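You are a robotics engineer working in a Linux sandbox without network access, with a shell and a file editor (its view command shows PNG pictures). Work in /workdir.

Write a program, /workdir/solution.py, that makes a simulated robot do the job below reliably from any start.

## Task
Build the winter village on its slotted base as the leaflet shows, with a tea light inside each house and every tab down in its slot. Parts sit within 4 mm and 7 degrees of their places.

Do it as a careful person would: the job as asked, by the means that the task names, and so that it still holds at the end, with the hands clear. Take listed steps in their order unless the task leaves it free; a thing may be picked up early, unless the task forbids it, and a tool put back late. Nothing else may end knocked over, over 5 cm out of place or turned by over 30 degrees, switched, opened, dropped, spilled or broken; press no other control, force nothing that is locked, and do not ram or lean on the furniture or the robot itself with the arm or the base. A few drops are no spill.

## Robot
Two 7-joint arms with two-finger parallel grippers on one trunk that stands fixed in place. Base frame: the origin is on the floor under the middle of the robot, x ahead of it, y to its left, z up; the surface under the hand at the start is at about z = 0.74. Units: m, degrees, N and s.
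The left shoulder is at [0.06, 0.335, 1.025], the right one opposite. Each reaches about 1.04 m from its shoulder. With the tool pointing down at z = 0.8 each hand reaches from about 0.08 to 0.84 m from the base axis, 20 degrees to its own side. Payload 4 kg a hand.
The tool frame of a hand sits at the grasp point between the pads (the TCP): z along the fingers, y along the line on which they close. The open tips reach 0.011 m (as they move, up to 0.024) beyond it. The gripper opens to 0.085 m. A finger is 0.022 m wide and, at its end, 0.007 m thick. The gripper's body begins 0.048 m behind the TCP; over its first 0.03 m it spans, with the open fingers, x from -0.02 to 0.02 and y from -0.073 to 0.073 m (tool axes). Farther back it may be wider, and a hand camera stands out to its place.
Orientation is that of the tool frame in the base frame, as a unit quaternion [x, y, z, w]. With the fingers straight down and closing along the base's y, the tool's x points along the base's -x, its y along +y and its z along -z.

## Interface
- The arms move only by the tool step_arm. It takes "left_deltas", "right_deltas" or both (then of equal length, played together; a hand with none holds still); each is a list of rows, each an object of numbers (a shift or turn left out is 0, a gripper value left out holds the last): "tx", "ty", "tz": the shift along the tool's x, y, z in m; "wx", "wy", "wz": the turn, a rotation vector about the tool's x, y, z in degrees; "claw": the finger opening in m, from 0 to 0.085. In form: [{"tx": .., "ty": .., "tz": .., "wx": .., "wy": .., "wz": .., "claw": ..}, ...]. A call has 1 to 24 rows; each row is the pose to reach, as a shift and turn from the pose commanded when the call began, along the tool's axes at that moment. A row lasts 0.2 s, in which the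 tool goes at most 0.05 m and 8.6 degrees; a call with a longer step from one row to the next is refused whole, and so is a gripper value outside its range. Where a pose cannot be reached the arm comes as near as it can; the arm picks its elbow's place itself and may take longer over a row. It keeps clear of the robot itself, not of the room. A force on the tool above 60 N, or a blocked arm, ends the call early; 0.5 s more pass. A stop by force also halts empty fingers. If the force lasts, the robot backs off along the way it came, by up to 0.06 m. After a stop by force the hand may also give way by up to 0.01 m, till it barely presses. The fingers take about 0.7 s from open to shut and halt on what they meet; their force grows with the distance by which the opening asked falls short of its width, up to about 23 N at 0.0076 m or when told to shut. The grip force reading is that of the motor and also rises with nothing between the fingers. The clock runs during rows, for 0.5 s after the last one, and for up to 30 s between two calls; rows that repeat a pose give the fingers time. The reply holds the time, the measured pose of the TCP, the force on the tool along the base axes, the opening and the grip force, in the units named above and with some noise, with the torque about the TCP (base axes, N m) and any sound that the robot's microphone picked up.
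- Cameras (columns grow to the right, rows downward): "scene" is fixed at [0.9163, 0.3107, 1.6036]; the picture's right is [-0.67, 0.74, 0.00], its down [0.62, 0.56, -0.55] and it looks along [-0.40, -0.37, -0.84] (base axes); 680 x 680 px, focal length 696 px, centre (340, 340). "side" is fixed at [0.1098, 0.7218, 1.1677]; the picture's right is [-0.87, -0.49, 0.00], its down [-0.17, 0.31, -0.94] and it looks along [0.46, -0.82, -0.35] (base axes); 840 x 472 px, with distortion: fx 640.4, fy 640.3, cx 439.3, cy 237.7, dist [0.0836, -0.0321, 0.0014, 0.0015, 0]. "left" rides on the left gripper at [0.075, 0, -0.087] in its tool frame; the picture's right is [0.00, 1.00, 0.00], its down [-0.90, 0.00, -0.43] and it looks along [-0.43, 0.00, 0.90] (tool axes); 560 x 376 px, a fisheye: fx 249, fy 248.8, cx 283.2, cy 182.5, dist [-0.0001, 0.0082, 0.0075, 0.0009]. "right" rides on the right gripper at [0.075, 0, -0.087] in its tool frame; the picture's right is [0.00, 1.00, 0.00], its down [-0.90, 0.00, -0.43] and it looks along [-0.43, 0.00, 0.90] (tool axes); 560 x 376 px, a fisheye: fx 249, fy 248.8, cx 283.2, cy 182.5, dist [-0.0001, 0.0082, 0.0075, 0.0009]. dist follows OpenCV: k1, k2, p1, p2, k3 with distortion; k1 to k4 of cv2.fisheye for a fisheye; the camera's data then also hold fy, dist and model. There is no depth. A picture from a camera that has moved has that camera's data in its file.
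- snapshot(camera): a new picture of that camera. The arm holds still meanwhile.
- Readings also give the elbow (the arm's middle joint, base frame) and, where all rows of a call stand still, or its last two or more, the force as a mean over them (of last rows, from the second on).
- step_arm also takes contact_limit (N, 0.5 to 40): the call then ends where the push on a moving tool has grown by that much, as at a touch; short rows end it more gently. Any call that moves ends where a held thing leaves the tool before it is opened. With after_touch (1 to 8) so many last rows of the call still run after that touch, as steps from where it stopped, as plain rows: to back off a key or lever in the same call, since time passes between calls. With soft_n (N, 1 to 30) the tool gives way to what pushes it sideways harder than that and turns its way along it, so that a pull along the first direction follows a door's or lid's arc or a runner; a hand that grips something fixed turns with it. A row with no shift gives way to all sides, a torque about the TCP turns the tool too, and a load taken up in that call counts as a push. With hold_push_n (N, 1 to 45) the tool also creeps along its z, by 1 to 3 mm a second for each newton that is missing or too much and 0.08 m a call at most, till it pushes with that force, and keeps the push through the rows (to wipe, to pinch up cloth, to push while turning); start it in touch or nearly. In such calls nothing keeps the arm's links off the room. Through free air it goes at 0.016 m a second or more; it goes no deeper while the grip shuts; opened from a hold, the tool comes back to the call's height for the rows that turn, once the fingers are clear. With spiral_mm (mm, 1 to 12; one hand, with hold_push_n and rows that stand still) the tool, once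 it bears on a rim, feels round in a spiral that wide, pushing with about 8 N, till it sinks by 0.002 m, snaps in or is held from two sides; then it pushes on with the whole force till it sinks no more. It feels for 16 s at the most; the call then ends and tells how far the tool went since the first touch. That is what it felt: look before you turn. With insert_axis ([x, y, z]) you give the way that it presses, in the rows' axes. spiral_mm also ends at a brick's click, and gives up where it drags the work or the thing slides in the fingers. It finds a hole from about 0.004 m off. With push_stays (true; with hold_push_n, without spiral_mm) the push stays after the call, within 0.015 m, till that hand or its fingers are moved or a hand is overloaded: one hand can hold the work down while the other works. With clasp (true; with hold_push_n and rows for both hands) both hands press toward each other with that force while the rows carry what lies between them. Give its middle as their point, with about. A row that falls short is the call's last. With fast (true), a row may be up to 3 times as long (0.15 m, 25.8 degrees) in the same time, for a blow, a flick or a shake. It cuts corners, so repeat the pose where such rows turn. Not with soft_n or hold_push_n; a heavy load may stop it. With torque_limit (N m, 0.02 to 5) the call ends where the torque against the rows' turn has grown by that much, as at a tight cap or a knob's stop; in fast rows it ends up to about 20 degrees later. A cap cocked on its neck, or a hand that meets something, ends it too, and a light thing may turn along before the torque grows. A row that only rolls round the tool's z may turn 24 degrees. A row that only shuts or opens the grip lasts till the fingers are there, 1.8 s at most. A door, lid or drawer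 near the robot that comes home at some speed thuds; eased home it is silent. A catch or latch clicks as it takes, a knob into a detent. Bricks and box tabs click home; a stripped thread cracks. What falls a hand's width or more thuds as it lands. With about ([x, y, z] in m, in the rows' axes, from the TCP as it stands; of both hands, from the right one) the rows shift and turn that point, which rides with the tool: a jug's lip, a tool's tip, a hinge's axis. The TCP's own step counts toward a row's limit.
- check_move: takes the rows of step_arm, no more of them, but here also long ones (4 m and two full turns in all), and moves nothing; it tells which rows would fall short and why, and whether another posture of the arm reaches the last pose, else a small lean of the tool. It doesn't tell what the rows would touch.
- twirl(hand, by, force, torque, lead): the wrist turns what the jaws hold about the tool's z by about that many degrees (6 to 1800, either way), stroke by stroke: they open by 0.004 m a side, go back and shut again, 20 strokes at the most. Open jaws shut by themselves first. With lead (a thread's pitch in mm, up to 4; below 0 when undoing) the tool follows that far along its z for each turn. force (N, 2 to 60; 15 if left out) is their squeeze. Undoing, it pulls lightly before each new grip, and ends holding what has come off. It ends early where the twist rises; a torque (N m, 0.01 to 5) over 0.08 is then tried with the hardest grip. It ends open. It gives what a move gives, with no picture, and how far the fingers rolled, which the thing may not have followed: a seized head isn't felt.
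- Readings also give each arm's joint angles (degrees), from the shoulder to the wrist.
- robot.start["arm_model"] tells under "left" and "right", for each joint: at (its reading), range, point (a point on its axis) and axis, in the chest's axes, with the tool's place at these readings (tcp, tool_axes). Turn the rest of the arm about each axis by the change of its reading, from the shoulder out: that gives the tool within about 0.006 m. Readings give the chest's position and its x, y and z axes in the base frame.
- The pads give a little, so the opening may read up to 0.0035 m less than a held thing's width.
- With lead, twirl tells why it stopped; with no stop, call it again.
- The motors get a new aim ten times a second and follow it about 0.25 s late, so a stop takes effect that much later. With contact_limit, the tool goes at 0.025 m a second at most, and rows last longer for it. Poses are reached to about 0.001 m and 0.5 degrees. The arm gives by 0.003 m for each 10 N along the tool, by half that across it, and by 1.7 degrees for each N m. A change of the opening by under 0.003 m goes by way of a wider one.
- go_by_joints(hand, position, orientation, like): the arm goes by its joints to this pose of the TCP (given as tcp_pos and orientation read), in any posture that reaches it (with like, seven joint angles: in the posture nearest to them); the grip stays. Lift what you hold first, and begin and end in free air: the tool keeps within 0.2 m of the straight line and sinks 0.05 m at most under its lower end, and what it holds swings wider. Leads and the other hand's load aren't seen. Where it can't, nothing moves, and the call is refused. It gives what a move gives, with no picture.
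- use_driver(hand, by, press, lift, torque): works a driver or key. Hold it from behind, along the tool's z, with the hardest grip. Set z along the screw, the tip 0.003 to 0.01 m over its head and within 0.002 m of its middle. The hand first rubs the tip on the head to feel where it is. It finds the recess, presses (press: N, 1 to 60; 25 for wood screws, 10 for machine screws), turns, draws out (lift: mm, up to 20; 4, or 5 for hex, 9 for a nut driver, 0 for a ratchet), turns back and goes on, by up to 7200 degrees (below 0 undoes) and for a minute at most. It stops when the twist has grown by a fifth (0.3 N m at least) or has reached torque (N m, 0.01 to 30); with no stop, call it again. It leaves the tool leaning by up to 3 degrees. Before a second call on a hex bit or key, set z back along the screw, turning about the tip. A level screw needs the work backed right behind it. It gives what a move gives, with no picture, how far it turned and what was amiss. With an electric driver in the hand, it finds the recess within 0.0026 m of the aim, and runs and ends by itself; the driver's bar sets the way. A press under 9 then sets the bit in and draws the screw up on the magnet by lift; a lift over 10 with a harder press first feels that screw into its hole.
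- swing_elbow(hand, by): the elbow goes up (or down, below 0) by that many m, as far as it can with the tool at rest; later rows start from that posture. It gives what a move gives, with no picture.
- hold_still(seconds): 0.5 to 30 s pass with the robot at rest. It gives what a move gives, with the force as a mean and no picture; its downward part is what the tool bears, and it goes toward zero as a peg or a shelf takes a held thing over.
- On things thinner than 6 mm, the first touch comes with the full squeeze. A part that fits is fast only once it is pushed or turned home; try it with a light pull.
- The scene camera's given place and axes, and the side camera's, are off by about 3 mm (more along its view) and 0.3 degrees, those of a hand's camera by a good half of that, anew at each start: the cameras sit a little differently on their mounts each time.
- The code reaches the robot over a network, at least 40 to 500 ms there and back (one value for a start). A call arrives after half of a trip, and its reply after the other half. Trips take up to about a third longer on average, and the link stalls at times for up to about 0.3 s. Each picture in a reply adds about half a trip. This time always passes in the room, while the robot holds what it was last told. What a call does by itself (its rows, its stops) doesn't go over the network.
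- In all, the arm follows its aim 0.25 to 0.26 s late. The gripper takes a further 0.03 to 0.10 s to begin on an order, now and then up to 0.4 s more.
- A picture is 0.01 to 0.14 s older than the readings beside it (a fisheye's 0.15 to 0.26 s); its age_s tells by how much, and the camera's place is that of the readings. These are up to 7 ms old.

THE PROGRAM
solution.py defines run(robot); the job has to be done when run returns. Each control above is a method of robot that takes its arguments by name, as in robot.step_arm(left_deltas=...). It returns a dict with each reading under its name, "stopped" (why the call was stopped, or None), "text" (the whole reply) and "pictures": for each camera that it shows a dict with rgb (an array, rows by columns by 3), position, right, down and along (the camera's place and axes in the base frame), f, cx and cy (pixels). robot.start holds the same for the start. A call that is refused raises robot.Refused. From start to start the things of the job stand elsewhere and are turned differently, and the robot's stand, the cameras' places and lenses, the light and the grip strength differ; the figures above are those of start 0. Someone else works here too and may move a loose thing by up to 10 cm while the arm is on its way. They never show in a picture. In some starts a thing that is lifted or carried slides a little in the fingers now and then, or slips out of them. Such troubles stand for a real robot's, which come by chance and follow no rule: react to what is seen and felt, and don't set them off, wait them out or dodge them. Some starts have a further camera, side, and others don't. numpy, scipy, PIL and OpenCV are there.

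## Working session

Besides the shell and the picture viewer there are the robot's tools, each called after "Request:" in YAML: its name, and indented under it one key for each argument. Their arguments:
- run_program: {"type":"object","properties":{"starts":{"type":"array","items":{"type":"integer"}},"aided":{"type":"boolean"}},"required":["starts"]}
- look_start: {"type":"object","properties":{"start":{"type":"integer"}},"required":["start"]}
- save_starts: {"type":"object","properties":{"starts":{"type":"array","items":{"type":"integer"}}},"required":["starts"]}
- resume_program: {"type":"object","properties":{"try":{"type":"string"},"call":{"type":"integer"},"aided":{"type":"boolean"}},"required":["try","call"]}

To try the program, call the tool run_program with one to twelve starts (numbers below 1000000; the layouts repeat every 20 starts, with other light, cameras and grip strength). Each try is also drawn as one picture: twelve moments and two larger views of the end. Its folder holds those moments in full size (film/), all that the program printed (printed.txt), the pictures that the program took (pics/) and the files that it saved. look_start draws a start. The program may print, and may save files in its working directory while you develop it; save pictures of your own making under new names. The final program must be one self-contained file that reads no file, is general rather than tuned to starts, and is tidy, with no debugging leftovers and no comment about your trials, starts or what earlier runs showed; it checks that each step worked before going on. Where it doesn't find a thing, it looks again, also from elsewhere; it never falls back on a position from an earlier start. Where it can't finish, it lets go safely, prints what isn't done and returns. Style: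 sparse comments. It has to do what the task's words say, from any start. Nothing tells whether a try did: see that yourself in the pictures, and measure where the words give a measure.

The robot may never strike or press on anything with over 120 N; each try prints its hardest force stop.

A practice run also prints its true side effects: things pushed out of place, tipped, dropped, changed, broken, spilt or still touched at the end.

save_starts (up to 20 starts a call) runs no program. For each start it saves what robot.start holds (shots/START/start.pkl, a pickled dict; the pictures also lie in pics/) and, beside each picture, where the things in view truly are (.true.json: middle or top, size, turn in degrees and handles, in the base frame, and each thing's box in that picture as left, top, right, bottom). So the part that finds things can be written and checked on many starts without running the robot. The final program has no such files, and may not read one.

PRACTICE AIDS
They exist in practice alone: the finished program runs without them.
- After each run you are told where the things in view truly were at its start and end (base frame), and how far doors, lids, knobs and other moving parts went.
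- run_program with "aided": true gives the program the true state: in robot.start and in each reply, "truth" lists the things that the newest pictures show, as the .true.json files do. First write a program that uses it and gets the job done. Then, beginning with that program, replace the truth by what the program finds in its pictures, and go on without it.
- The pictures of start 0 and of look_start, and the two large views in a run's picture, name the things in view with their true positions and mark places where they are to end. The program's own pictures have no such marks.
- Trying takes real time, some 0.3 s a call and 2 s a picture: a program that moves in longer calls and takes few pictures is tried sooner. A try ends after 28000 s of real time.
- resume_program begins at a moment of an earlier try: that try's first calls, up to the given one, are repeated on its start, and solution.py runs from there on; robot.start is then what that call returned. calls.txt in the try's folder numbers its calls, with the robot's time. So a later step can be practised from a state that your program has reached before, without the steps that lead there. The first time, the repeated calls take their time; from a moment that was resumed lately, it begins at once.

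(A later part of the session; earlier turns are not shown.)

```bash
cd /workdir; cat src/d_bench.py
```

```text
# ---------------------------------------------------------------- the bench

FAINT, LIKE, SURE = 0.3, 0.5, 0.72
APPROACH = 0.034
TRIES, ROUNDS = 5, 7
SEARCHED = np.stack([ground_grid(np.arange(-0.26, 0.3, 0.006), np.arange(-0.6, 0.6, 0.006), z)
                     for z in (-0.016, -0.005, 0.006, 0.022, 0.04, 0.062, 0.085)], 2)
OVER_BASE = (abs(SEARCHED - 0.05 * UP) < (0.07, 0.15, 0.05)).all(-1)


def nearest(views, point, count):
    return sorted((view for view in views if view.sees(point[None], [])[0]),
                  key=lambda view: length(view.eye - point))[:count]


def peaks(shares, count):
    points, shares = SEARCHED.reshape(-1, 3), np.maximum(shares, 0).ravel()
    for _ in range(count):
        if shares.max() > 0.06:
            peak = points[shares.argmax()]
            around = (length(points - peak) < 0.035) * shares ** 4
            yield around @ points / around.sum()
            shares[length((points - peak)[:, :2]) < 0.045] = 0


def distinct(parts, spacing):
    kept = []
    for part in parts:
        if all(length(part.centre - other.centre) > spacing for other in kept):
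            kept.append(part)
    return kept


class Bench:
    """What is known of the things on the table, and how the hands get about over them."""

    def __init__(self, robot):
        readings = dict(robot.start)
        self.robot, self.hands = robot, [Hand(robot, name, readings) for name in ("left", "right")]
        self.base, self.mat, self.table = Body(base_shape()), Body(mat_shape()), Body(table_shape())
        self.leaflet, self.scenery = Body(leaflet_shape()), 0.0
        self.steps, self.parts, self.last_seen, self.moving = leaflet_steps(), [], {}, None
        self.hands[0].mate, self.hands[1].mate = self.hands[::-1]

    @property
    def holder(self):
        return next((hand for hand in self.hands if hand.part), None)

    def bodies(self, *without):
        return [body for body in [self.base, self.mat] + self.parts if body not in without]

    def missing(self):
        kinds = [kind for kind, _ in self.steps]
        for part in self.parts:
            kinds.remove(part.kind)
        return kinds

    def open_steps(self):
        return [(kind, place) for kind, place in self.steps if not any(part.place is place for part in self.parts)]

    def spares(self, kind):
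        return [part for part in self.parts if part.kind is kind and part.place is None]

    def forget(self, part):
        self.parts.remove(part)
        self.last_seen[part.kind], part.place = part.centre, None

    def ceiling(self):
        return max(body.skin[:, 2].max() for body in self.bodies(*(hand.part for hand in self.hands))) + 0.015

    def raised(self, hand, pose):
        """The pose, lifted till the hand and its load are over everything."""
        points = gripper_shape(10).skin
        if hand.part:
            points = np.vstack([points, apply(hand.hold, hand.part.shape.skin)])
        ceiling = max(self.ceiling(), self.base.pose[2, 3] + 0.09)
        return shift(z=max(ceiling - apply(pose, points)[:, 2].min(), 0)) @ pose

    def travel(self, hand, target, claw=None):
        """Goes up, across and down; failing that by way of an easy posture, or else by the joints."""
        start, end = self.raised(hand, hand.aim), self.raised(hand, target)
        x, y, z, yaw, *tilt = hand.state(start)
        detours = [tool_pose(x, y, z, 165 * hand.side, *tilt), tool_pose(x, y, z, yaw)]
        for route in [[]] + [[self.raised(hand, detour)] for detour in detours]:
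            if hand.can_follow(start, *route, end, target):
                return hand.move(start, *route, end, target, claw=claw, rest=4)
        hand.move(placed_at(start, (x, y, max(z, self.ceiling() + 0.17))))
        hand.swing(shift(z=0.05) @ end)
        hand.move(end, target, claw=claw, rest=4)

    def rest_pose(self, hand, aside=0.0):
        y = max(hand.side * self.mat.pose[1, 3] + 0.40, aside)
        return tool_pose(0.42, hand.side * y, self.mat.pose[2, 3] + 0.2, 90 * hand.side, -30 * hand.side)

    def go(self, hand, target, claw=None):
        """Travels to a pose once the other hand is out of the way."""
        other = hand.mate
        needed = max(other.side * pose[1, 3] for pose in (hand.aim, target, target @ shift(z=-0.25))) + 0.28
        if other.side * other.aim[1, 3] < needed - 0.01:
            self.travel(other, self.rest_pose(other, needed))
        self.travel(hand, target, claw)

    def look(self, hand):
        """A picture from a hand, white-balanced on the base and the mat."""
        view = View(self.robot.snapshot(camera=hand.name)["pictures"][hand.name], hand)
        if length((hand.pose - hand.aim)[:3, 3]) > 0.0025 or length(rotvec(inverse(hand.pose) @ hand.aim)) > 0.8:
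            hand.aim = hand.pose
        whites = [np.full((3, 3), 210.0)]
        for body, colour, shade in ((self.base, WHITE, 1.0), (self.mat, SLATE, (0.365, 0.413, 0.414))):
            points = apply(body.pose, body.shape.faces[body.shape.face_colours == colour, 0])
            points = points[view.sees(points, self.bodies() + [hand.mate.body])]
            whites.append(view.rgb[view.cell(view.project(points))] / shade + 0.1)
        whites = np.vstack(whites)
        return view.develop(np.median(whites / whites[:, 1:2], 0) * np.median(whites[:, 1]))

    def look_from(self, hand, pose, claw=None):
        self.go(hand, pose, claw)
        return self.look(hand)

    def stations(self, hand, point):
        """Tool poses over everything from which the hand's camera has a point in view, with their costs."""
        for yaw, tilt in product(range(30, 241, 30), ((0, 0), (22, 0), (-22, 0), (0, 22), (0, -22))):
            pose = self.raised(hand, tool_pose(*point + 0.07 * UP, yaw * hand.side, *tilt))
            camera = pose @ CAMERA
            for across in (-36, -18, 0, 18, 36):
                ray = (camera @ turn(x=12) @ turn(y=across))[:3, 2]
                way = point - camera[:3, 3]
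                station = shift(*way - ray * way[2] / ray[2]) @ pose
                change = hand.state(station) - hand.state(hand.aim)
                cost = hand.strain(station) + 8 * length(change[:3]) + abs(change[3]) / 90
                clear = all(self.leaflet.distance(apply(station, [-back * UP]), room) >= room
                            for back, room in ((0, 0.07), (0.11, 0.12)))
                if clear and cost < np.inf:
                    yield station, cost

    def look_at(self, hand, body, count=2):
        """Pictures of a body from the sides that show it best."""
        points, normals = body.shape.faces[::1 + len(body.shape.faces) // 50].transpose(1, 0, 2)
        points, normals = apply(body.pose, points), normals @ body.pose[:3, :3].T
        middle, others, options, views = points.mean(0), self.bodies(body, self.mat), [], []
        for station, cost in self.stations(hand, middle):
            eye = apply(station, CAMERA[:3, 3])
            shown = np.clip(2.5 * normals @ unit(eye - middle) - 0.3, 0, 1) * in_sight(eye, points, others)
            options.append([(0.01 + shown.mean()) / length(eye - middle) * 0.87 ** cost, station, unit(eye - middle)])
        for _ in options[:count + 3]:
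            _, station, side = max(options, key=lambda option: option[0])
            with suppress(Trouble), hand.attempt(station):
                views.append(self.look_from(hand, station, 0.085))
            if len(views) == count:
                return views
            for option in options:
                option[0] *= min(angle_between(side, option[2]) / 45, 1)
        raise Trouble(f"the {hand.name} hand cannot get a view")

    def hand_near(self, point):
        return min(self.hands, key=lambda hand: min((cost for _, cost in self.stations(hand, point)), default=np.inf))

    def over_mat(self, hand, x, y, z, yaw, tilt_x=0.0, tilt_y=0.0):
        """A tool pose over the kit, given for the left hand and mirrored for the right."""
        return tool_pose(*apply(self.mat.pose, (x, hand.side * y, z)), hand.side * yaw, hand.side * tilt_x, tilt_y)

    def find_kit(self):
        hands = {hand.name: hand for hand in self.hands}
        found = [find_base(self.base.shape, View(picture, hands.get(name)))
                 for name, picture in self.robot.start["pictures"].items()]
        for hand in self.hands:
            hand.swing(tool_pose(0.42, 0.36 * hand.side, TABLE_TOP + 0.32, 90 * hand.side))
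        for hand, x in product(self.hands, (0.45, 0.6)):
            if max(score for _, score in found) < LIKE:
                home = hand.aim
                hand.move(tool_pose(x, 0.12 * hand.side, TABLE_TOP + 0.34, 180 * hand.side))
                picture = self.robot.snapshot(camera=hand.name)["pictures"][hand.name]
                found.append(find_base(self.base.shape, View(picture, hand)))
                hand.move(home)
        pose, score = max(found, key=lambda f: f[1])
        if score < LIKE:
            raise Trouble("the base is nowhere to be seen")
        self.base.pose = self.mat.pose = self.table.pose = pose

    def calibrate(self, hand):
        stations = [(0, 0.07, 0.10, 90, -25), (0.01, 0.03, 0.05, 90), (-0.01, 0.02, 0.06, 180),
                    (-0.03, 0.02, 0.10, 200, 0, -20), (0, -0.02, 0.05, 265)]
        self.go(hand, self.over_mat(hand, *stations[0]), 0.085)
        views = [self.look(hand)]
        for station in stations[1:]:
            hand.move(self.over_mat(hand, *station), rest=4)
            views.append(self.look(hand))
        pose, hand.mount = calibrate(self.base, views)
        if likeness(self.base.shape, pose[None], views, [])[0] < LIKE:
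            raise Trouble(f"the {hand.name} camera does not show the base")
        self.base.pose = self.mat.pose = self.table.pose = pose
        return views

    def find_base_again(self, views):
        """Follows the base with what stands on it; if it has gone beyond its stops, so has the mat."""
        shape, others = self.base.shape, self.bodies(self.base)
        poses = [refine(shape, self.base.pose @ shift(x, y), views, others, [4, 4, 0.05, 0.01, 0.01, 1.5],
                        reaches=(9, 4, 2)) for x, y in product((0, -0.009, 0.009), repeat=2)]
        scores = [likeness(shape, pose[None], views, others)[0] + 0.04 * (pose is poses[0]) for pose in poses]
        self.base.pose = poses[np.argmax(scores)]
        if length((self.base.pose - self.mat.pose)[:3, 3]) > 0.005:
            for body in [*filter(self.racked, self.parts), self.mat]:
                body.pose = self.base.pose @ inverse(self.mat.pose) @ body.pose
        for part in self.parts:
            if part.place is not None:
                part.pose = self.base.pose @ part.place

    def find_leaflet(self, views):
        foot = self.mat.pose @ on_base(0, 0, -BASE_HEIGHT - MAT_HEIGHT, 0)
        poses = foot @ twist(list(product(range(140, 290, 8), range(-120, 121, 30), [0], [0], [0], range(-24, 25, 3))))
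        pose = poses[likeness(self.leaflet.shape, poses, views, every=3).argmax()]
        self.leaflet.pose = refine(self.leaflet.shape, pose, views, self.bodies(), [5, 15, 0.1, 0.01, 0.01, 2])

    def survey(self, hand):
        stations = [(-0.10, 0.05, 0.2, 200), (0.05, 0.10, 0.19, 180), (0.08, 0.29, 0.17, 180), (-0.13, 0.29, 0.18, 50)]
        return [self.look_from(hand, self.over_mat(hand, *station), 0.085) for station in stations]

    def rack_poses(self, reach):
        """For each empty rack, the poses of a card that stands in it up to reach mm off its middle."""
        trials = twist([(x, 0, 0, lean, 0, 0) for x in range(-reach, reach + 1, 2) for lean in range(-4, 5, 2)])
        racks = [self.mat.pose @ on_base(x, y, -BASE_HEIGHT, 90) for x, y in RACKS]
        return [rack @ trials for rack in racks if all(length((rack - p.pose)[:3, 3]) > 0.02 for p in self.parts)]

    def find_racked(self, views):
        kinds, racks = [kind for kind in self.missing() if kind.form == "card"], self.rack_poses(4)
        near = [nearest(views, poses[0, :3, 3], 4) for poses in racks]
        scores = {kind: np.array([likeness(kind.shape, *rack) for rack in zip(racks, near)]) for kind in set(kinds)}
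        table = np.array([scores[kind] for kind in kinds])
        found = {rack: Part(kinds[k], racks[rack][table[k, rack].argmax()])
                 for k, rack in zip(*linear_sum_assignment(-table.max(2)))}
        self.parts += found.values()
        for rack, part in found.items():
            if self.update(part, near[rack]) < FAINT - 0.12:
                self.parts.remove(part)

    def racked(self, part):
        local = inverse(self.mat.pose) @ part.pose
        return part.kind.form == "card" and local[2, 2] > 0.99 and abs(local[2, 3] + BASE_HEIGHT * MM) < 0.003

    def fills(self, part, place):
        off, middle = inverse(self.base.pose @ place) @ part.pose, part.kind.middle
        square = part.kind.form == "light" or abs(off[1, 1]) > np.cos(np.radians(6))
        return square and angle_between(off[:3, 2], UP) < 6 and length(apply(off, middle) - middle) < 0.0035

    def update(self, part, views):
        """Fits a part to new pictures; returns its likeness."""
        spread = [3, 1, 0.2, 1.5, 0.3, 0.7] if self.racked(part) else [4, 4, 2, 4, 4, 4]
        part.pose = refine(part.shape, part.pose, views, self.bodies(part), spread, reaches=(4, 2, 2))
        return likeness(part.shape, part.pose[None], views, self.bodies(part))[0]

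    def strays(self, views):
        """How much of each colour shows at the searched points without a known thing to account for it."""
        points, known = apply(self.mat.pose, SEARCHED), [self.base, self.leaflet] + self.parts
        votes, seen = 0.0, 0.5
        for view in views:
            clear = length(points - view.eye) < 0.5
            clear[clear] = view.sees(points[clear], known)
            colours = view.unexplained(known)[view.cell(view.project(points))]
            votes += clear[..., None] * np.cbrt(uniform_filter(colours, (5, 5, 1, 1)))
            seen += clear[..., None]
        # The roots favour what all the pictures agree on over what one of them shows strongly.
        return (votes / seen) ** 3 - self.scenery

    def rests(self, part):
        """Tells whether a part could lie as it was fitted; a flat card is set level with what bears it."""
        firm, skin = [self.base, self.mat, self.table], part.skin
        gap = min(body.distance(skin, 0.01) for body in firm)
        twin = any(length(part.centre - other.centre) < 0.008 for other in self.parts if other.kind is part.kind)
        if twin or gap > 0.003 and part.clear_of(self.parts, 0.003) or not part.clear_of(self.parts, -0.002):
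            return False
        if gap < -0.003:
            above = skin[part.shape.skin[:, 2] > TAB * MM]
            return part.pose[2, 2] > 0.85 and min(body.distance(above, 0.01) for body in firm) > -0.002
        if gap < 0.003 and part.kind.form == "card" and abs(part.pose[2, 1]) > 0.95:
            part.pose = shift(z=-gap - 0.0003) @ part.pose
        return True

    def spots(self, kind, strays, count):
        """Where the colours of a part show, each with the middle of that colour on the part."""
        shape = kind.shape
        for colour in sorted(set(shape.face_colours)):
            # On the white base, a white part shows only by its flame, chimney or scarf.
            weight = 1 if colour == kind.colour else 8 * OVER_BASE * (kind.colour == WHITE)
            for peak in peaks(strays[..., colour] * weight, count):
                yield apply(self.mat.pose, peak), shape.faces[shape.face_colours == colour, 0].mean(0)

    def sightings(self, kinds, views, lead=None):
        """Unknown parts that the pictures may show, the likeliest first; given a lead, only those close to it."""
        strays, found = self.strays(views), []

        def showing(point):
            near = nearest(views, point, 3)
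            return near if len(near) > 1 and (not lead or length(point - lead.centre) < 0.06) else None
        for kind in dict.fromkeys(kinds):
            poses, spots = ([lead.pose], [(lead.centre, kind.middle)]) if lead else ([], [])
            for point, pivot in *spots, *self.spots(kind, strays, len(kinds) + 3):
                if near := showing(point):
                    poses += poses_around(kind, point, pivot, near)
            for trials in self.rack_poses(30) if kind.form == "card" else ():
                if near := showing(trials[:, :3, 3].mean(0) + kind.middle):
                    poses.append(trials[likeness(kind.shape, trials, near).argmax()])
            poses += [self.base.pose @ place for wanted, place in self.open_steps() if wanted is kind]
            for pose in poses:
                if near := showing(apply(pose, kind.middle)):
                    found.append(fit(kind, pose, near, self.bodies()))
        for part in found:
            if part.score > FAINT:
                part.score += 0.1 * self.racked(part) if self.rests(part) else -0.2
        return sorted((part for part in found if part.score > FAINT), key=lambda part: -part.score)

    def locate(self, hand, part):
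        """Looks closely at a part, and around it if it is not in its rack or place."""
        views = self.look_at(hand, part)
        if self.update(part, views) > LIKE - 0.1:
            if self.racked(part) if part.place is None else self.fills(part, part.place):
                return part
        self.forget(part)
        for found in self.sightings([part.kind], views, part):
            if found.score > LIKE - 0.05:
                self.parts.append(found)
                return found
        raise Trouble(f"the {part.kind.name} is not where it was")

    def leads(self, kind):
        """What resembles a missing part: first around where it last was, then all over the table."""
        if kind in self.last_seen:
            area = Body(Shape(6).paint(circle(50), 0, 1, WHITE),
                        shift(*self.last_seen[kind][:2], self.base.pose[2, 3] + 0.002))
            with suppress(Trouble):
                views = self.look_at(self.hand_near(area.pose[:3, 3]), area, 3)
                yield from distinct(self.sightings([kind], views), 0.04)[:2]
        views = [view for hand in self.hands for view in self.survey(hand)]
        yield from distinct(self.sightings([kind], views), 0.04)[:4]

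    def seek(self, kind):
        best = Part(kind, None)
        for lead in self.leads(kind):
            with suppress(Trouble):
                views = self.look_at(self.hand_near(lead.centre), lead, 3)
                best = max([best] + self.sightings([kind], views, lead), key=lambda part: part.score)
            if best.score > SURE or best.score > LIKE and self.racked(best):
                break
        if best.score > LIKE:
            self.parts.append(best)

    def take_stock(self):
        self.find_kit()
        close, views = [], []
        for hand in self.hands:
            close += self.calibrate(hand)[::2]
            views += self.survey(hand)
        self.find_leaflet(close + views)
        self.find_racked(views)
        for part in distinct(self.sightings(self.missing(), views), 0.03):
            if part.kind in self.missing() and part.score > SURE - 0.07:
                self.parts.append(part)
        for kind in self.missing():
            self.seek(kind)
        if not self.missing():
            self.scenery = self.strays(views)
```

```bash
cd /workdir; cat src/z_debug.py | head -110; cat dbg.py | head -60
```

```text
# ======== development only
import pickle as _pk, time as _time, traceback as _tb
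np.set_printoptions(precision=2, suppress=True, linewidth=220)
_TIME = {}; _CALLS = []; _REC = []; _T = {}; _B = [None]
def log(*a):
    b = _B[0]
    with open('log.txt', 'a') as f: print(f"[{b.hands[0].readings['clock'] if b else 0:.0f}]", *a, file=f)
def _d(a, b):
    r = inverse(a) @ b
    return np.r_[r[:3, 3] * 1e3, rotvec(r)].round(1)
def _drop(kw):
    b = _B[0]; h = b and b.holder
    if not h or h.name + '_deltas' not in kw or not _DROP: return False
    st = [f.name for f in _tb.extract_stack()]; step = len(b.open_steps()); q = _DROP * (.6 if 'wall' in h.part.kind.name else 1)
    when = _T.setdefault(('drop', step), _T['rng'].choice(['inspect', 'seat', 'no'], p=[.75 * q, .25 * q, 1 - q]))
    if when not in st or 'travel' not in st: return False
    _T['drop', step] = 'no'; rows = kw[h.name + '_deltas']
    k = min(int(_T['rng'].uniform() * (len(rows) - 4)) + 2, 17, len(rows) - 1)
    kw[h.name + '_deltas'] = rows[:k] + [dict(rows[k], claw=min(h.opening + .012, .085))] * 2 + [dict(rows[k], claw=0.0)] * 4
    return True
class _Spy:
    def __init__(s, robot):
        s._r = robot; s.start = robot.start; s.Refused = robot.Refused; s.n = 0
    def __getattr__(s, name):
        def call(**kw):
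            s.n += 1
            t0 = _time.time()
            drop = name == 'step_arm' and _drop(kw)
            try:
                r = getattr(s._r, name)(**kw)
                if drop: r = dict(r, stopped='practice drop')
            except s.Refused as e:
                log('REFUSED', s.n, name, str(e)[:200]); raise
            k = name + ('_spiral' if 'spiral_mm' in kw else ''); _TIME[k] = _TIME.get(k, 0) + np.array([1, _time.time() - t0])
            if name == 'snapshot':
                _T['truth'] = r.get('truth'); _T['pic'] = r['pictures'][kw['camera']]
            if name == 'step_arm':
                h = 'left' if 'left_deltas' in kw else 'right'; _CALLS.append((s.n, h, r['clock'], r[h + '_tcp_pos'], r[h + '_opening'], r[h + '_joint angles'], r['stopped'], [f.name for f in _tb.extract_stack() if f.name != 'g'][-7:-1], r[h + '_contact_force']))
            if name == 'check_move':
                k = {k: v for k, v in r.items() if 'fall short' in k}
                if k: log('  check_move', s.n, str(k)[:300])
            elif name != 'snapshot':
                if r.get('stopped') and 'as much' not in r['stopped'] and 'it sank' not in r['stopped']: log('  stopped', s.n, r['stopped'][:160])
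                k = {k: v for k, v in r.items() if 'reach' in k or 'sound' in k or 'heard' in k or 'microphone' in k}
                if k: log('  note', s.n, str(k)[:300])
            return r
        return call
def _wrap(cls, name, after=None, before=None):
    f = getattr(cls, name)
    def g(self, *a, **k):
        pre = before(self, *a) if before else None
        try: r = f(self, *a, **k)
        except Trouble as e:
            if not getattr(e, 'seen', 0): log('TROUBLE in', name, 'call', _B[0].robot.n, ':', e)
            e.seen = 1; raise
        if after: after(self, r, pre, *a)
        return r
    setattr(cls, name, g)
def _truth(part):
    T = _T.get('truth')
    if isinstance(T, dict): T = T.get('things', sum([v if isinstance(v, list) else [] for v in T.values()], []))
    T = [t for t in T or [] if all(w in t['name'] for w in part.kind.name.split()) and 'centre' in t]
    if not T: return ''
    t = min(T, key=lambda t: length(t['centre'] - part.centre))
    return f"truth-est {(t['centre'] - apply(part.pose, [0, 0, part.kind.height / 2])) * 1e3} tilt {t.get('tilt')}/{angle_between(part.pose[:3, 2], UP):.0f}"
def _looked(self, view, pre, hand):
    _REC.append(dict(n=self.robot.n, hand=hand.name, pic=dict(_T['pic'], rgb=cv2.imencode('.png', _T['pic']['rgb'])[1]), pose=hand.pose, opening=hand.opening, mount=hand.mount,
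                     other=(hand.mate.pose, hand.mate.opening), base=self.base.pose, mat=self.mat.pose, leaflet=self.leaflet.pose, truth=_T['truth'],
                     why=[f.name for f in _tb.extract_stack() if f.name not in ('g', '_looked', 'look_from', '<listcomp>')][-1],
                     parts=[(p.kind.name, p.pose, p.place, [h.name for h in self.hands if h.part is p]) for p in self.parts]))
_wrap(Bench, '__init__', lambda s, r, p, *a: _B.__setitem__(0, s))
_wrap(Bench, 'look', _looked)
_wrap(Bench, 'calibrate', lambda s, r, p, h: log('cal', h.name, s.base.pose[:3, 3] * 1e3, _d(np.eye(4), h.mount)))
_wrap(Bench, 'update', lambda s, r, p, part, v: (len(v) < 3 or r < .4 or part.place is not None) and log('  placed' if part.place is not None else '  update', part.kind.name, f'{r:.2f}', _off(part) if part.place is not None else _d(p, part.pose), _truth(part)), lambda s, part, v: part.pose)
def _off(part):
    m = shift(*part.kind.middle)
    return min((_d(_B[0].base.pose @ part.place @ turn(z=y) @ m, part.pose @ m) for y in range(0, 360, part.kind.period)), key=lambda d: abs(d[5]))
_wrap(Bench, 'sightings', lambda s, r, p, k, v, lead=None: log('  close' if lead else '  loose', s.robot.n, [('%.2f' % q.score, (q.centre * 1e3).round().astype(int).tolist(), _truth(q)) for q in distinct(r, .03)[:len(k) + 1]], '%.0fs' % (_time.time() - p)), lambda *a: _time.time())
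_wrap(Hand, 'swing', lambda s, r, p, pose: log('  swing', s.name, s.readings[s.name + '_joint angles']))
_wrap(Builder, 'persist', None, lambda s, k, pl: log('STEP', k.name, 'call', s.robot.n))
_wrap(Planner, 'pickup', lambda s, r, p: (not r or _time.time() - p > 8) and log('  pickup', bool(r), '%.1fs' % (_time.time() - p)), lambda *a: _time.time())
_wrap(Builder, 'close_on', lambda s, r, p, h, part, g: log('  closed', h.name, 'call', s.robot.n, 'cost %.1f w %.1f/%.1f' % (g.cost, g.width * 1e3, h.opening * 1e3), 'flush' * g.flush, h.state(h.pose)[3:].round(), _d(g.pose, h.grip.pose)))
_wrap(Builder, 'way_out', lambda s, r, p, h: r[2] < .014 and log('  way out', r * 1e3))
_wrap(Bench, 'find_base_again', lambda s, r, p, v: length((p - s.base.pose)[:3, 3]) > .0025 and log('  BASE moved', _d(p, s.base.pose)), lambda s, v: s.base.pose)
_wrap(Builder, 'hand_over', None, lambda s, *a: log('  hand over'))
_wrap(Builder, 'put_down', None, lambda s, *a: log('  PUT DOWN'))
_wrap(Builder, 'review', None, lambda s, *a: log('REVIEW', s.robot.n))
_wrap(Builder, 'inspect', lambda s, r, p, h: log('  inspect', _d(p, h.hold), '%.2f' % h.part.score), lambda s, h: h.hold)
def _rel(h): return _d(_B[0].base.pose @ _T['place'], h.part.pose)[:3] if h.part and 'place' in _T else ''
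_wrap(Builder, 'seat', lambda s, r, p, h, pl: _T.pop('place'), lambda s, h, pl: _T.__setitem__('place', pl))
_wrap(Hand, 'feel', lambda s, r, p, *a: s.part and r and log('  feel', p, '->', _rel(s)), lambda s, *a: _rel(s))
_wrap(Hand, 'wiggle', lambda s, r, p, *a: log('  wiggle', _rel(s), s.readings[s.name + '_contact_force']))
_wrap(Hand, 'spiral', lambda s, r, p, *a: log('  spiral %.1fs' % (s.readings['clock'] - p), _rel(s), s.readings[s.name + '_contact_force']), lambda s, *a: s.readings['clock'])
_run = run
def run(robot):
    _T['rng'] = np.random.default_rng(int(abs(sum(robot.start['left_tcp_pos']) + robot.start['pictures']['scene']['rgb'].mean()) * 1e4) + _SEED)
    try: _run(_Spy(robot))
    except Exception: log(_tb.format_exc())
    log('END open', [k.name for k, _ in _B[0].open_steps()], _TIME, _time.process_time())
    _pk.dump(_REC, open('rec.pkl', 'wb')); _pk.dump(_CALLS, open('calls.pkl', 'wb'))
from clean import *
SHOW=np.array([(255,255,255),(0,200,200),(0,60,255),(0,110,0),(150,220,130),(130,60,20),(240,200,90),(255,120,0),(80,80,90),(0,0,0)],float)
def overlay(v,bodies,k=3,box=None,cls=False,others=()):
    im=(v.colours@SHOW/(v.colours.sum(-1,keepdims=True)+.01) if cls else v.rgb).clip(0,255).astype(np.uint8)
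    im=cv2.resize(im,None,fx=k,fy=k,interpolation=cv2.INTER_CUBIC)
    for b in bodies:
        px,n,sh=(a[0] for a in v.edge_pixels(b.pose[None],b.shape.edges))
        sh=sh>0;sh[sh]=v.sees(apply(b.pose,b.shape.edges[sh,0]),list(bodies)+list(others))
        for p in (px[sh]+.5)*k-.5: cv2.circle(im,tuple(np.round(p).astype(int)),1,(255,0,0),-1)
    if box is not None:
        c,r=box;c=(v.project(np.array(c))+.5)*k;im=cv2.getRectSubPix(im,(2*r*k,2*r*k),tuple(map(float,c)))
    return im
def sheet(ims,n,name='v/a.png'):
    h=max(i.shape[0] for i in ims);w=max(i.shape[1] for i in ims)
    ims=[np.pad(i,((0,h-i.shape[0]),(0,w-i.shape[1]),(0,0))) for i in ims]
    ims+=[ims[0]*0]*(-len(ims)%n)
    cv2.imwrite(name,np.vstack([np.hstack(ims[i:i+n]) for i in range(0,len(ims),n)])[...,::-1])
import pickle,types
np.set_printoptions(precision=2,suppress=True,linewidth=200)
class Replay:
    """Rebuilds the bench and its views from a run's rec.pkl."""
    def __init__(s,run):
        s.rec=pickle.load(open(f'runs/{run}/rec.pkl','rb'))
        s.robot=types.SimpleNamespace(start=pickle.load(open('shots/0/start.pkl','rb')))
        s.b=(Builder if 'Builder' in globals() else Bench)(s.robot);s.kinds={k.name:k for k,_ in s.b.steps}
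    def at(s,i):
        d=s.rec[i];b=s.b;h=[h for h in b.hands if h.name==d['hand']][0]
        for x,(P,o) in ((h,(d['pose'],d['opening'])),(h.mate,d['other'])):
            x.readings.update({x.name+'_tcp_pos':P[:3,3],x.name+'_orientation':Rotation.from_matrix(P[:3,:3]).as_quat(),x.name+'_opening':o});x.aim=P;x.part=None
        h.mount=d['mount'];b.base.pose=d['base'];b.mat.pose=b.table.pose=d['mat'];b.parts=[];b.leaflet.pose=d.get('leaflet') if d.get('leaflet') is not None else b.leaflet.pose
        for n,P,pl,held in d['parts']:
            p=Part(s.kinds[n],P);p.place=None if pl is None else next(q for _,q in b.steps if np.allclose(q,pl));b.parts.append(p)
            for x in b.hands:
                if x.name in held: x.part=p;x.hold=inverse(x.pose)@P
        s.robot.snapshot=lambda camera:{'pictures':{camera:dict(d['pic'],rgb=cv2.imdecode(d['pic']['rgb'],1))}}
        s.h=h
        return b.look(h)
    def idx(s,why): return [i for i,d in enumerate(s.rec) if d['why']==why]
def things(d):
    T=d['truth']
    if isinstance(T, dict): T = T.get('things', sum([v if isinstance(v, list) else [] for v in T.values()], []))
    return [t for t in T or [] if 'centre' in t]
```

```bash
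cd /workdir; cat src/b_vision.py
```

```text
# ---------------------------------------------------------------- seeing

# Mean and spread of log(red/green), log(blue/green) and log(green/white), for upright and for lying faces.
PALETTE = [
    (WHITE, (0.02, -0.06, -0.68), (0.035, 0.045, 0.30)), (WHITE, (0.015, -0.025, -0.10), (0.03, 0.04, 0.30)),
    (TEAL, (-0.58, -0.05, -0.75), (0.16, 0.04, 0.35)), (TEAL, (-0.62, -0.01, -0.25), (0.14, 0.035, 0.30)),
    (BLUE, (-0.70, 0.15, -1.15), (0.28, 0.07, 0.40)), (BLUE, (-0.74, 0.20, -0.62), (0.22, 0.05, 0.30)),
    (GREEN, (-0.57, -0.16, -1.15), (0.10, 0.035, 0.30)), (GREEN, (-0.57, -0.12, -0.55), (0.10, 0.03, 0.30)),
    (SAGE, (-0.225, -0.08, -0.80), (0.05, 0.035, 0.30)), (SAGE, (-0.25, -0.03, -0.28), (0.05, 0.03, 0.25)),
    (BROWN, (0.26, -0.41, -1.25), (0.045, 0.08, 0.25)), (BROWN, (0.25, -0.37, -0.72), (0.04, 0.06, 0.22)),
    (WOOD, (0.04, -0.26, -0.55), (0.08, 0.10, 0.45)), (WOOD, (0.145, -0.26, -0.42), (0.04, 0.07, 0.25)),
    (AMBER, (0.21, -0.55, -0.70), (0.05, 0.09, 0.35)), (AMBER, (0.14, -0.38, -0.50), (0.04, 0.08, 0.30)),
    (BLUE, (-0.26, 0.06, -1.10), (0.08, 0.04, 0.20)), (SLATE, (-0.12, 0.00, -0.95), (0.03, 0.025, 0.28)),
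    (DARK, (0.00, 0.00, -2.00), (0.15, 0.20, 0.45))]


class View:
    """A picture with its camera."""

    def __init__(self, picture, hand=None):
        self.rgb = np.asarray(picture["rgb"])
        if hand:
            self.given = hand.pose @ CAMERA
            self.pose = self.given @ hand.mount
        else:
            self.pose = self.given = shift(*picture["position"])
            axes = np.array([picture["right"], picture["down"], picture["along"]]).T
            self.pose[:3, :3] = Rotation.from_matrix(axes).as_matrix()
        self.focal = float(picture["f"]), float(picture.get("fy", picture["f"]))
        self.centre = float(picture["cx"]) - 0.5, float(picture["cy"]) - 0.5
        self.fisheye = picture.get("model") == "fisheye"
        self.lens = [float(k) for k in picture.get("dist", np.zeros(5))]
        self.free = np.zeros(self.rgb.shape[:2], np.uint8)
        self.free[3:-3, 3:-3] = 1
        if hand:
            self.mask_gripper(hand.opening)
        self.colours = self.tones = self.slopes = None

    @property
    def eye(self):
        return self.pose[:3, 3]

    def through_lens(self, x, y, z):
        radius, k = np.sqrt(x * x + y * y) + 1e-12, self.lens
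        if self.fisheye:
            angle = np.arctan2(radius, z)
            square = angle * angle
            image = angle * (1 + square * (k[0] + square * (k[1] + square * (k[2] + square * k[3]))))
        else:
            image = np.minimum(radius / np.maximum(z, 1e-6), 1.5)
            image = image * (1 + k[0] * image ** 2 + k[1] * image ** 4)
        image = image / radius
        return np.stack([way * image * f + centre for way, f, centre in zip((x, y), self.focal, self.centre)], -1)

    def project(self, points, pose=None):
        return self.through_lens(*np.moveaxis(apply(inverse(self.pose if pose is None else pose), points), -1, 0))

    def mask_gripper(self, opening):
        rows, columns = np.indices(self.free.shape)
        self.free[np.hypot(columns - self.centre[0], rows - self.centre[1]) > 1.09 * self.focal[0]] = 0
        tool = self.given @ inverse(CAMERA)
        for frame, outline, low, high in gripper_shape(round(opening / MM)).prisms[:7]:
            corners = np.vstack([lifted(outline, low[2]), lifted(outline, high[2])])
            pixels = self.project(apply(tool @ inverse(frame), corners))
            cv2.fillConvexPoly(self.free, cv2.convexHull(np.round(pixels).astype(np.int32)), 0)
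        self.free = cv2.erode(self.free, np.ones((7, 7), np.uint8))

    def develop(self, white):
        """Sorts the pixels by colour and finds the edges, given what white looks like here."""
        image = self.rgb / np.float32(white)
        smooth = cv2.GaussianBlur(image, (0, 0), 0.7)
        logs = np.log(smooth + 0.01)
        features = np.dstack([logs[..., 0] - logs[..., 1], logs[..., 2] - logs[..., 1], logs[..., 1]])
        likely = np.zeros(self.free.shape + (DARK + 1,), np.float32)
        for colour, mean, spread in PALETTE:
            likely[..., colour] += (1 + (((features - np.float32(mean)) / np.float32(spread)) ** 2).sum(-1) / 8) ** -5.5
        likely /= likely.max(-1, keepdims=True) + 0.003
        likely[..., AMBER] = maximum_filter(likely[..., AMBER], 3)
        self.colours = np.float16(likely)
        self.tones = np.sqrt(smooth + 0.02)
        dx, dy = (cv2.Sobel(self.tones, cv2.CV_32F, *order, scale=1 / 8) for order in ((1, 0), (0, 1)))
        strength = (dx * dx + dy * dy).sum(-1)
        # Twice the edge's angle, so that both of its polarities count alike.
        slopes = np.dstack([(dx * dx - dy * dy).sum(-1), 2 * (dx * dy).sum(-1)])
        self.slopes = slopes / (maximum_filter(strength, 3) + 0.01 ** 2)[..., None]
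        return self

    def cell(self, pixels):
        height, width = self.free.shape
        return (np.clip(pixels[..., 1] + 0.5, 0, height - 1).astype(int),
                np.clip(pixels[..., 0] + 0.5, 0, width - 1).astype(int))

    def sees(self, points, bodies):
        seen = self.free[self.cell(self.project(points))] > 0
        seen[seen] = in_sight(self.eye, points[seen], bodies)
        return seen

    def unexplained(self, bodies):
        """The colours, without those that the bodies account for."""
        masks = np.zeros((DARK + 1,) + self.free.shape, np.uint8)
        for body in bodies:
            hull = cv2.convexHull(self.project(body.skin).astype(np.int32))
            for colour in set(body.shape.face_colours):
                cv2.polylines(cv2.fillConvexPoly(masks[colour], hull, 1), [hull], True, 1, 5)
        return uniform_filter(np.float32(self.colours) * (np.dstack(masks) == 0), (5, 5, 1))

    def facing(self, poses, points, normals):
        eyes = np.einsum("nij,ni->nj", poses[:, :3, :3], self.eye - poses[:, :3, 3])
        return (eyes @ normals.T - (points * normals).sum(1)) / length(eyes)[:, None]

    def pixels(self, poses, points):
        rows = np.float32(inverse(self.pose) @ poses).transpose(1, 0, 2)[:3]
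        return self.through_lens(*rows @ np.float32(lifted(points, 1)).T)

    def edge_pixels(self, poses, edges):
        """Where edge samples fall, their outward normals in the picture, and how plainly they show."""
        points, inward, own, other = edges.transpose(1, 0, 2)
        shown = np.clip(2.5 * self.facing(poses, points, own) - 0.3, 0, 1) * (self.facing(poses, points, other) < 0.12)
        pixels = self.pixels(poses, points)
        along = unit(self.pixels(poses, points + np.cross(inward, own) * MM) - pixels)
        return pixels, along[..., ::-1] * (-1, 1), shown

    def match(self, shape, pose, others, reach):
        """Finds each visible edge sample in the picture, up to reach pixels across its edge."""
        pixels, normals, plain = (a[0] for a in self.edge_pixels(pose[None], shape.edges))
        shown = plain > 0
        shown[shown] = self.sees(apply(pose, shape.edges[shown, 0]), others + [Body(shape, pose)])
        pixels, normals, colours = pixels[shown], normals[shown], shape.edge_colours[shown]
        if not shown.any():
            return np.zeros((0, 3)), pixels, normals, np.zeros(0)
        offsets = np.arange(-reach - 2, reach + 2.1, 0.5)
        line = (pixels[:, None] + normals[:, None] * offsets[:, None]).astype(np.float32)
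        profile = cv2.remap(self.tones, line, None, cv2.INTER_CUBIC) ** 2
        step = length(profile[:, 5:-3] - profile[:, 3:-5])
        own = self.colours[(*self.cell(line), colours[:, None])]
        merit = np.sqrt(step) * (0.1 + own[:, :-8]) * (1 - 0.6 * own[:, 8:])
        merit *= np.exp(-0.5 * (offsets[4:-4] / reach) ** 2) * self.free[self.cell(line[:, 4:-4])]
        peak = (step[:, 1:-1] >= step[:, :-2]) & (step[:, 1:-1] > step[:, 2:])
        merit = merit[:, 1:-1] * peak
        rows, best = np.arange(len(pixels)), merit.argmax(1)
        before, top, after = (step[rows, best + k] for k in range(3))
        offset = offsets[best + 5] + 0.25 * (before - after) / np.minimum(before - 2 * top + after, -1e-9)
        weight = np.minimum(merit[rows, best] / 0.15, 1) * (top > 0.012) * plain[shown]
        good = weight > 0.1
        return (shape.edges[shown, 0][good], (pixels + normals * offset[:, None])[good], normals[good], weight[good])


def likeness(shape, poses, views, others=None, every=1):
    """How well the pictures bear out each pose, from 0 to 1; others may hide parts of the first pose."""
    faces, colours, edges = shape.faces[::every], shape.face_colours[::every], shape.edges[::every]
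    marked = colours != shape.edge_colours[0]
    totals = np.zeros((6, len(poses)))
    for view in views:
        cells = view.cell(view.pixels(poses, faces[:, 0]))
        weight = np.clip(view.facing(poses, faces[:, 0], faces[:, 1]) * 2.5 - 0.3, 0, 1) * view.free[cells]
        pixels, normals, shown = view.edge_pixels(poses, edges)
        shown = shown * view.free[view.cell(pixels)]
        if others is not None:
            bodies = others + [Body(shape, poses[0])]
            for flags, points in ((weight[0], faces[:, 0]), (shown[0], edges[:, 0])):
                flags[flags > 0] *= view.sees(apply(poses[0], points[flags > 0]), bodies)
        slopes = view.slopes[view.cell(pixels)]
        nx, ny = normals[..., 0], normals[..., 1]
        aligned = np.maximum(slopes[..., 0] * (nx * nx - ny * ny) + slopes[..., 1] * 2 * nx * ny, 0)
        hits = view.colours[(*cells, colours)] * weight
        totals += [hits.sum(1), (aligned * shown).sum(1), weight.sum(1), shown.sum(1), hits @ marked, weight @ marked]
    # A pose of which little shows is not borne out, however well that little fits.
    colour, outline = totals[:2] / np.hypot(totals[2:4], [[0.16 * len(faces)], [0.06 * len(edges)]])
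    if marked.any():
        colour *= np.minimum(0.2 + (1.1 * totals[4] + 0.05 * marked.sum()) / (totals[5] + 0.1 * marked.sum()), 1)
    return np.sqrt(colour * (0.05 + outline))


def solve(errors, weights, start, spread):
    """Robust least squares on pixel errors, with each unknown held to zero by its spread."""
    x, spread = start.copy(), np.asarray(spread, float)
    for scale in (2.0, 1.0, 0.6, 0.6):
        error = errors(x)
        slope = np.stack([(errors(x + step) - error) / 0.01 for step in np.eye(len(x)) * 0.01], 1)
        weighted = slope.T * (weights / (1 + (error / scale) ** 2))
        x -= np.linalg.solve(weighted @ slope + np.diag(spread ** -2), weighted @ error + x / spread ** 2)
    return x


def refine(shape, pose, views, others, spread, pivot=np.eye(4), reaches=(5, 3, 2)):
    """Moves a pose onto the edges in the pictures; spread (mm, degrees) is its freedom about pivot."""
    x, before, after = np.zeros(6), pose @ pivot, inverse(pivot)
    for reach in reaches:
        found = [view.match(shape, before @ twist(x) @ after, others, reach) for view in views]

        def errors(x):
            moved = before @ twist(x) @ after
            return np.concatenate([((view.project(apply(moved, points)) - pixels) * normals).sum(1)
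                                   for view, (points, pixels, normals, _) in zip(views, found)])
        x = solve(errors, np.concatenate([f[3] for f in found]), x, spread)
    return before @ twist(x) @ after


def calibrate(base, views):
    """Finds the base's pose together with how a hand's camera sits on its mount."""
    x = np.zeros(12)
    for reach in (10, 5, 2.5, 2):
        for view in views:
            view.pose = view.given @ twist(x[6:])
        found = [view.match(base.shape, base.pose @ twist(x[:6]), [], reach) for view in views]

        def errors(x):
            pose, mount = base.pose @ twist(x[:6]), twist(x[6:])
            return np.concatenate([((view.project(apply(pose, points), view.given @ mount) - pixels) * normals).sum(1)
                                   for view, (points, pixels, normals, _) in zip(views, found)])
        x = solve(errors, np.concatenate([f[3] for f in found]), x, [9, 9, 5, 0.01, 0.01, 3, 2, 2, 2, 0.3, 0.3, 0.3])
    for view in views:
        view.pose = view.given @ twist(x[6:])
    return base.pose @ twist(x[:6]), twist(x[6:])


def climb(shape, poses, views, pivot):
    """Keeps the likeliest poses and jiggles each towards a better likeness, round by round."""
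    every = 1 + len(shape.edges) // 150
    scores = np.concatenate([likeness(shape, batch, views, every=every) for batch in np.array_split(poses, 8)])
    for keep, size in (96, 1), (64, 0.9), (48, 0.7), (32, 0.6), (24, 0.45), (16, 0.3), (12, 0.2):
        poses = poses[np.argsort(-scores)[:keep]]
        steps = RANDOM.normal(size=(24, 6)) * (5, 5, 5, 10, 10, 10) * size * np.linspace(0, 1, 24)[:, None] ** 0.3
        trials = poses[:, None] @ shift(*pivot) @ twist(steps) @ shift(*-pivot)
        scores = likeness(shape, trials.reshape(-1, 4, 4), views, every=every).reshape(len(poses), -1)
        poses, scores = trials[np.arange(len(poses)), scores.argmax(1)], scores.max(1)
    return poses[np.argsort(-scores)]


def poses_around(kind, point, pivot, views):
    """The likeliest poses of a part, turned any way, that has its pivot near a point."""
    level = [turn(z=yaw) @ turn(x=90 * (kind.form == "card")) for yaw in RANDOM.uniform(0, 360, 1500)]
    turns = Rotation.random(9000, RANDOM).as_rotvec(degrees=True)
    poses = np.vstack([level, twist(np.c_[0 * turns, turns])])
    poses[:, :3, 3] = point + RANDOM.normal(size=(len(poses), 3)) * (0.005, 0.005, 0.007)
    poses = climb(kind.shape, poses @ shift(*-pivot), views, pivot)
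    return [*poses[:6], poses[0] @ shift(*kind.middle) @ turn(x=180) @ shift(*-kind.middle)]


def fit(kind, pose, views, others):
    """A part fitted freely to the pictures, with its likeness."""
    part = Part(kind, refine(kind.shape, pose, views, others, [3, 3, 3, 5, 5, 5], shift(*kind.middle), (4, 2, 2)))
    part.score = likeness(kind.shape, part.pose[None], views, others)[0]
    return part


def ground_grid(xs, ys, z):
    return np.stack(np.broadcast_arrays(xs[:, None], ys, z), -1)


def find_base(shape, view):
    """The white base on its dark mat in a single picture, and its likeness."""
    steps, pitch = np.arange(-120, 121), 0.005
    pattern = np.pad(np.ones((29, 61), np.float32), 6)
    found = []
    for yaw in range(-90, 90, 4):
        frame = shift(0.5, 0, TABLE_TOP + (MAT_HEIGHT + BASE_HEIGHT) * MM) @ turn(z=yaw)
        grid = apply(frame, ground_grid(steps * pitch, steps * pitch, 0))
        cells = view.cell(view.project(grid))
        scores = cv2.matchTemplate(np.float32(view.rgb[cells][..., 2]), pattern, cv2.TM_CCOEFF_NORMED)
        scores *= cv2.blur(view.free[cells].astype(np.float32), pattern.shape[::-1])[20:-20, 36:-36]
        row, column = np.unravel_index(scores.argmax(), scores.shape)
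        found.append((scores.max(), placed_at(frame, grid[row + 20, column + 36])))
    pose = max(found, key=lambda f: f[0])[1]
    view.develop(np.percentile(view.rgb[view.cell(view.project(apply(pose, shape.faces[:, 0])))], 65, 0) + 1)
    poses = [refine(shape, pose @ turn(z=yaw), [view], [], [9, 9, 1, 0.01, 0.01, 3], reaches=(8, 4, 2))
             for yaw in (0, 180)]
    scores = likeness(shape, np.array(poses), [view])
    return poses[scores.argmax()], scores.max()
```

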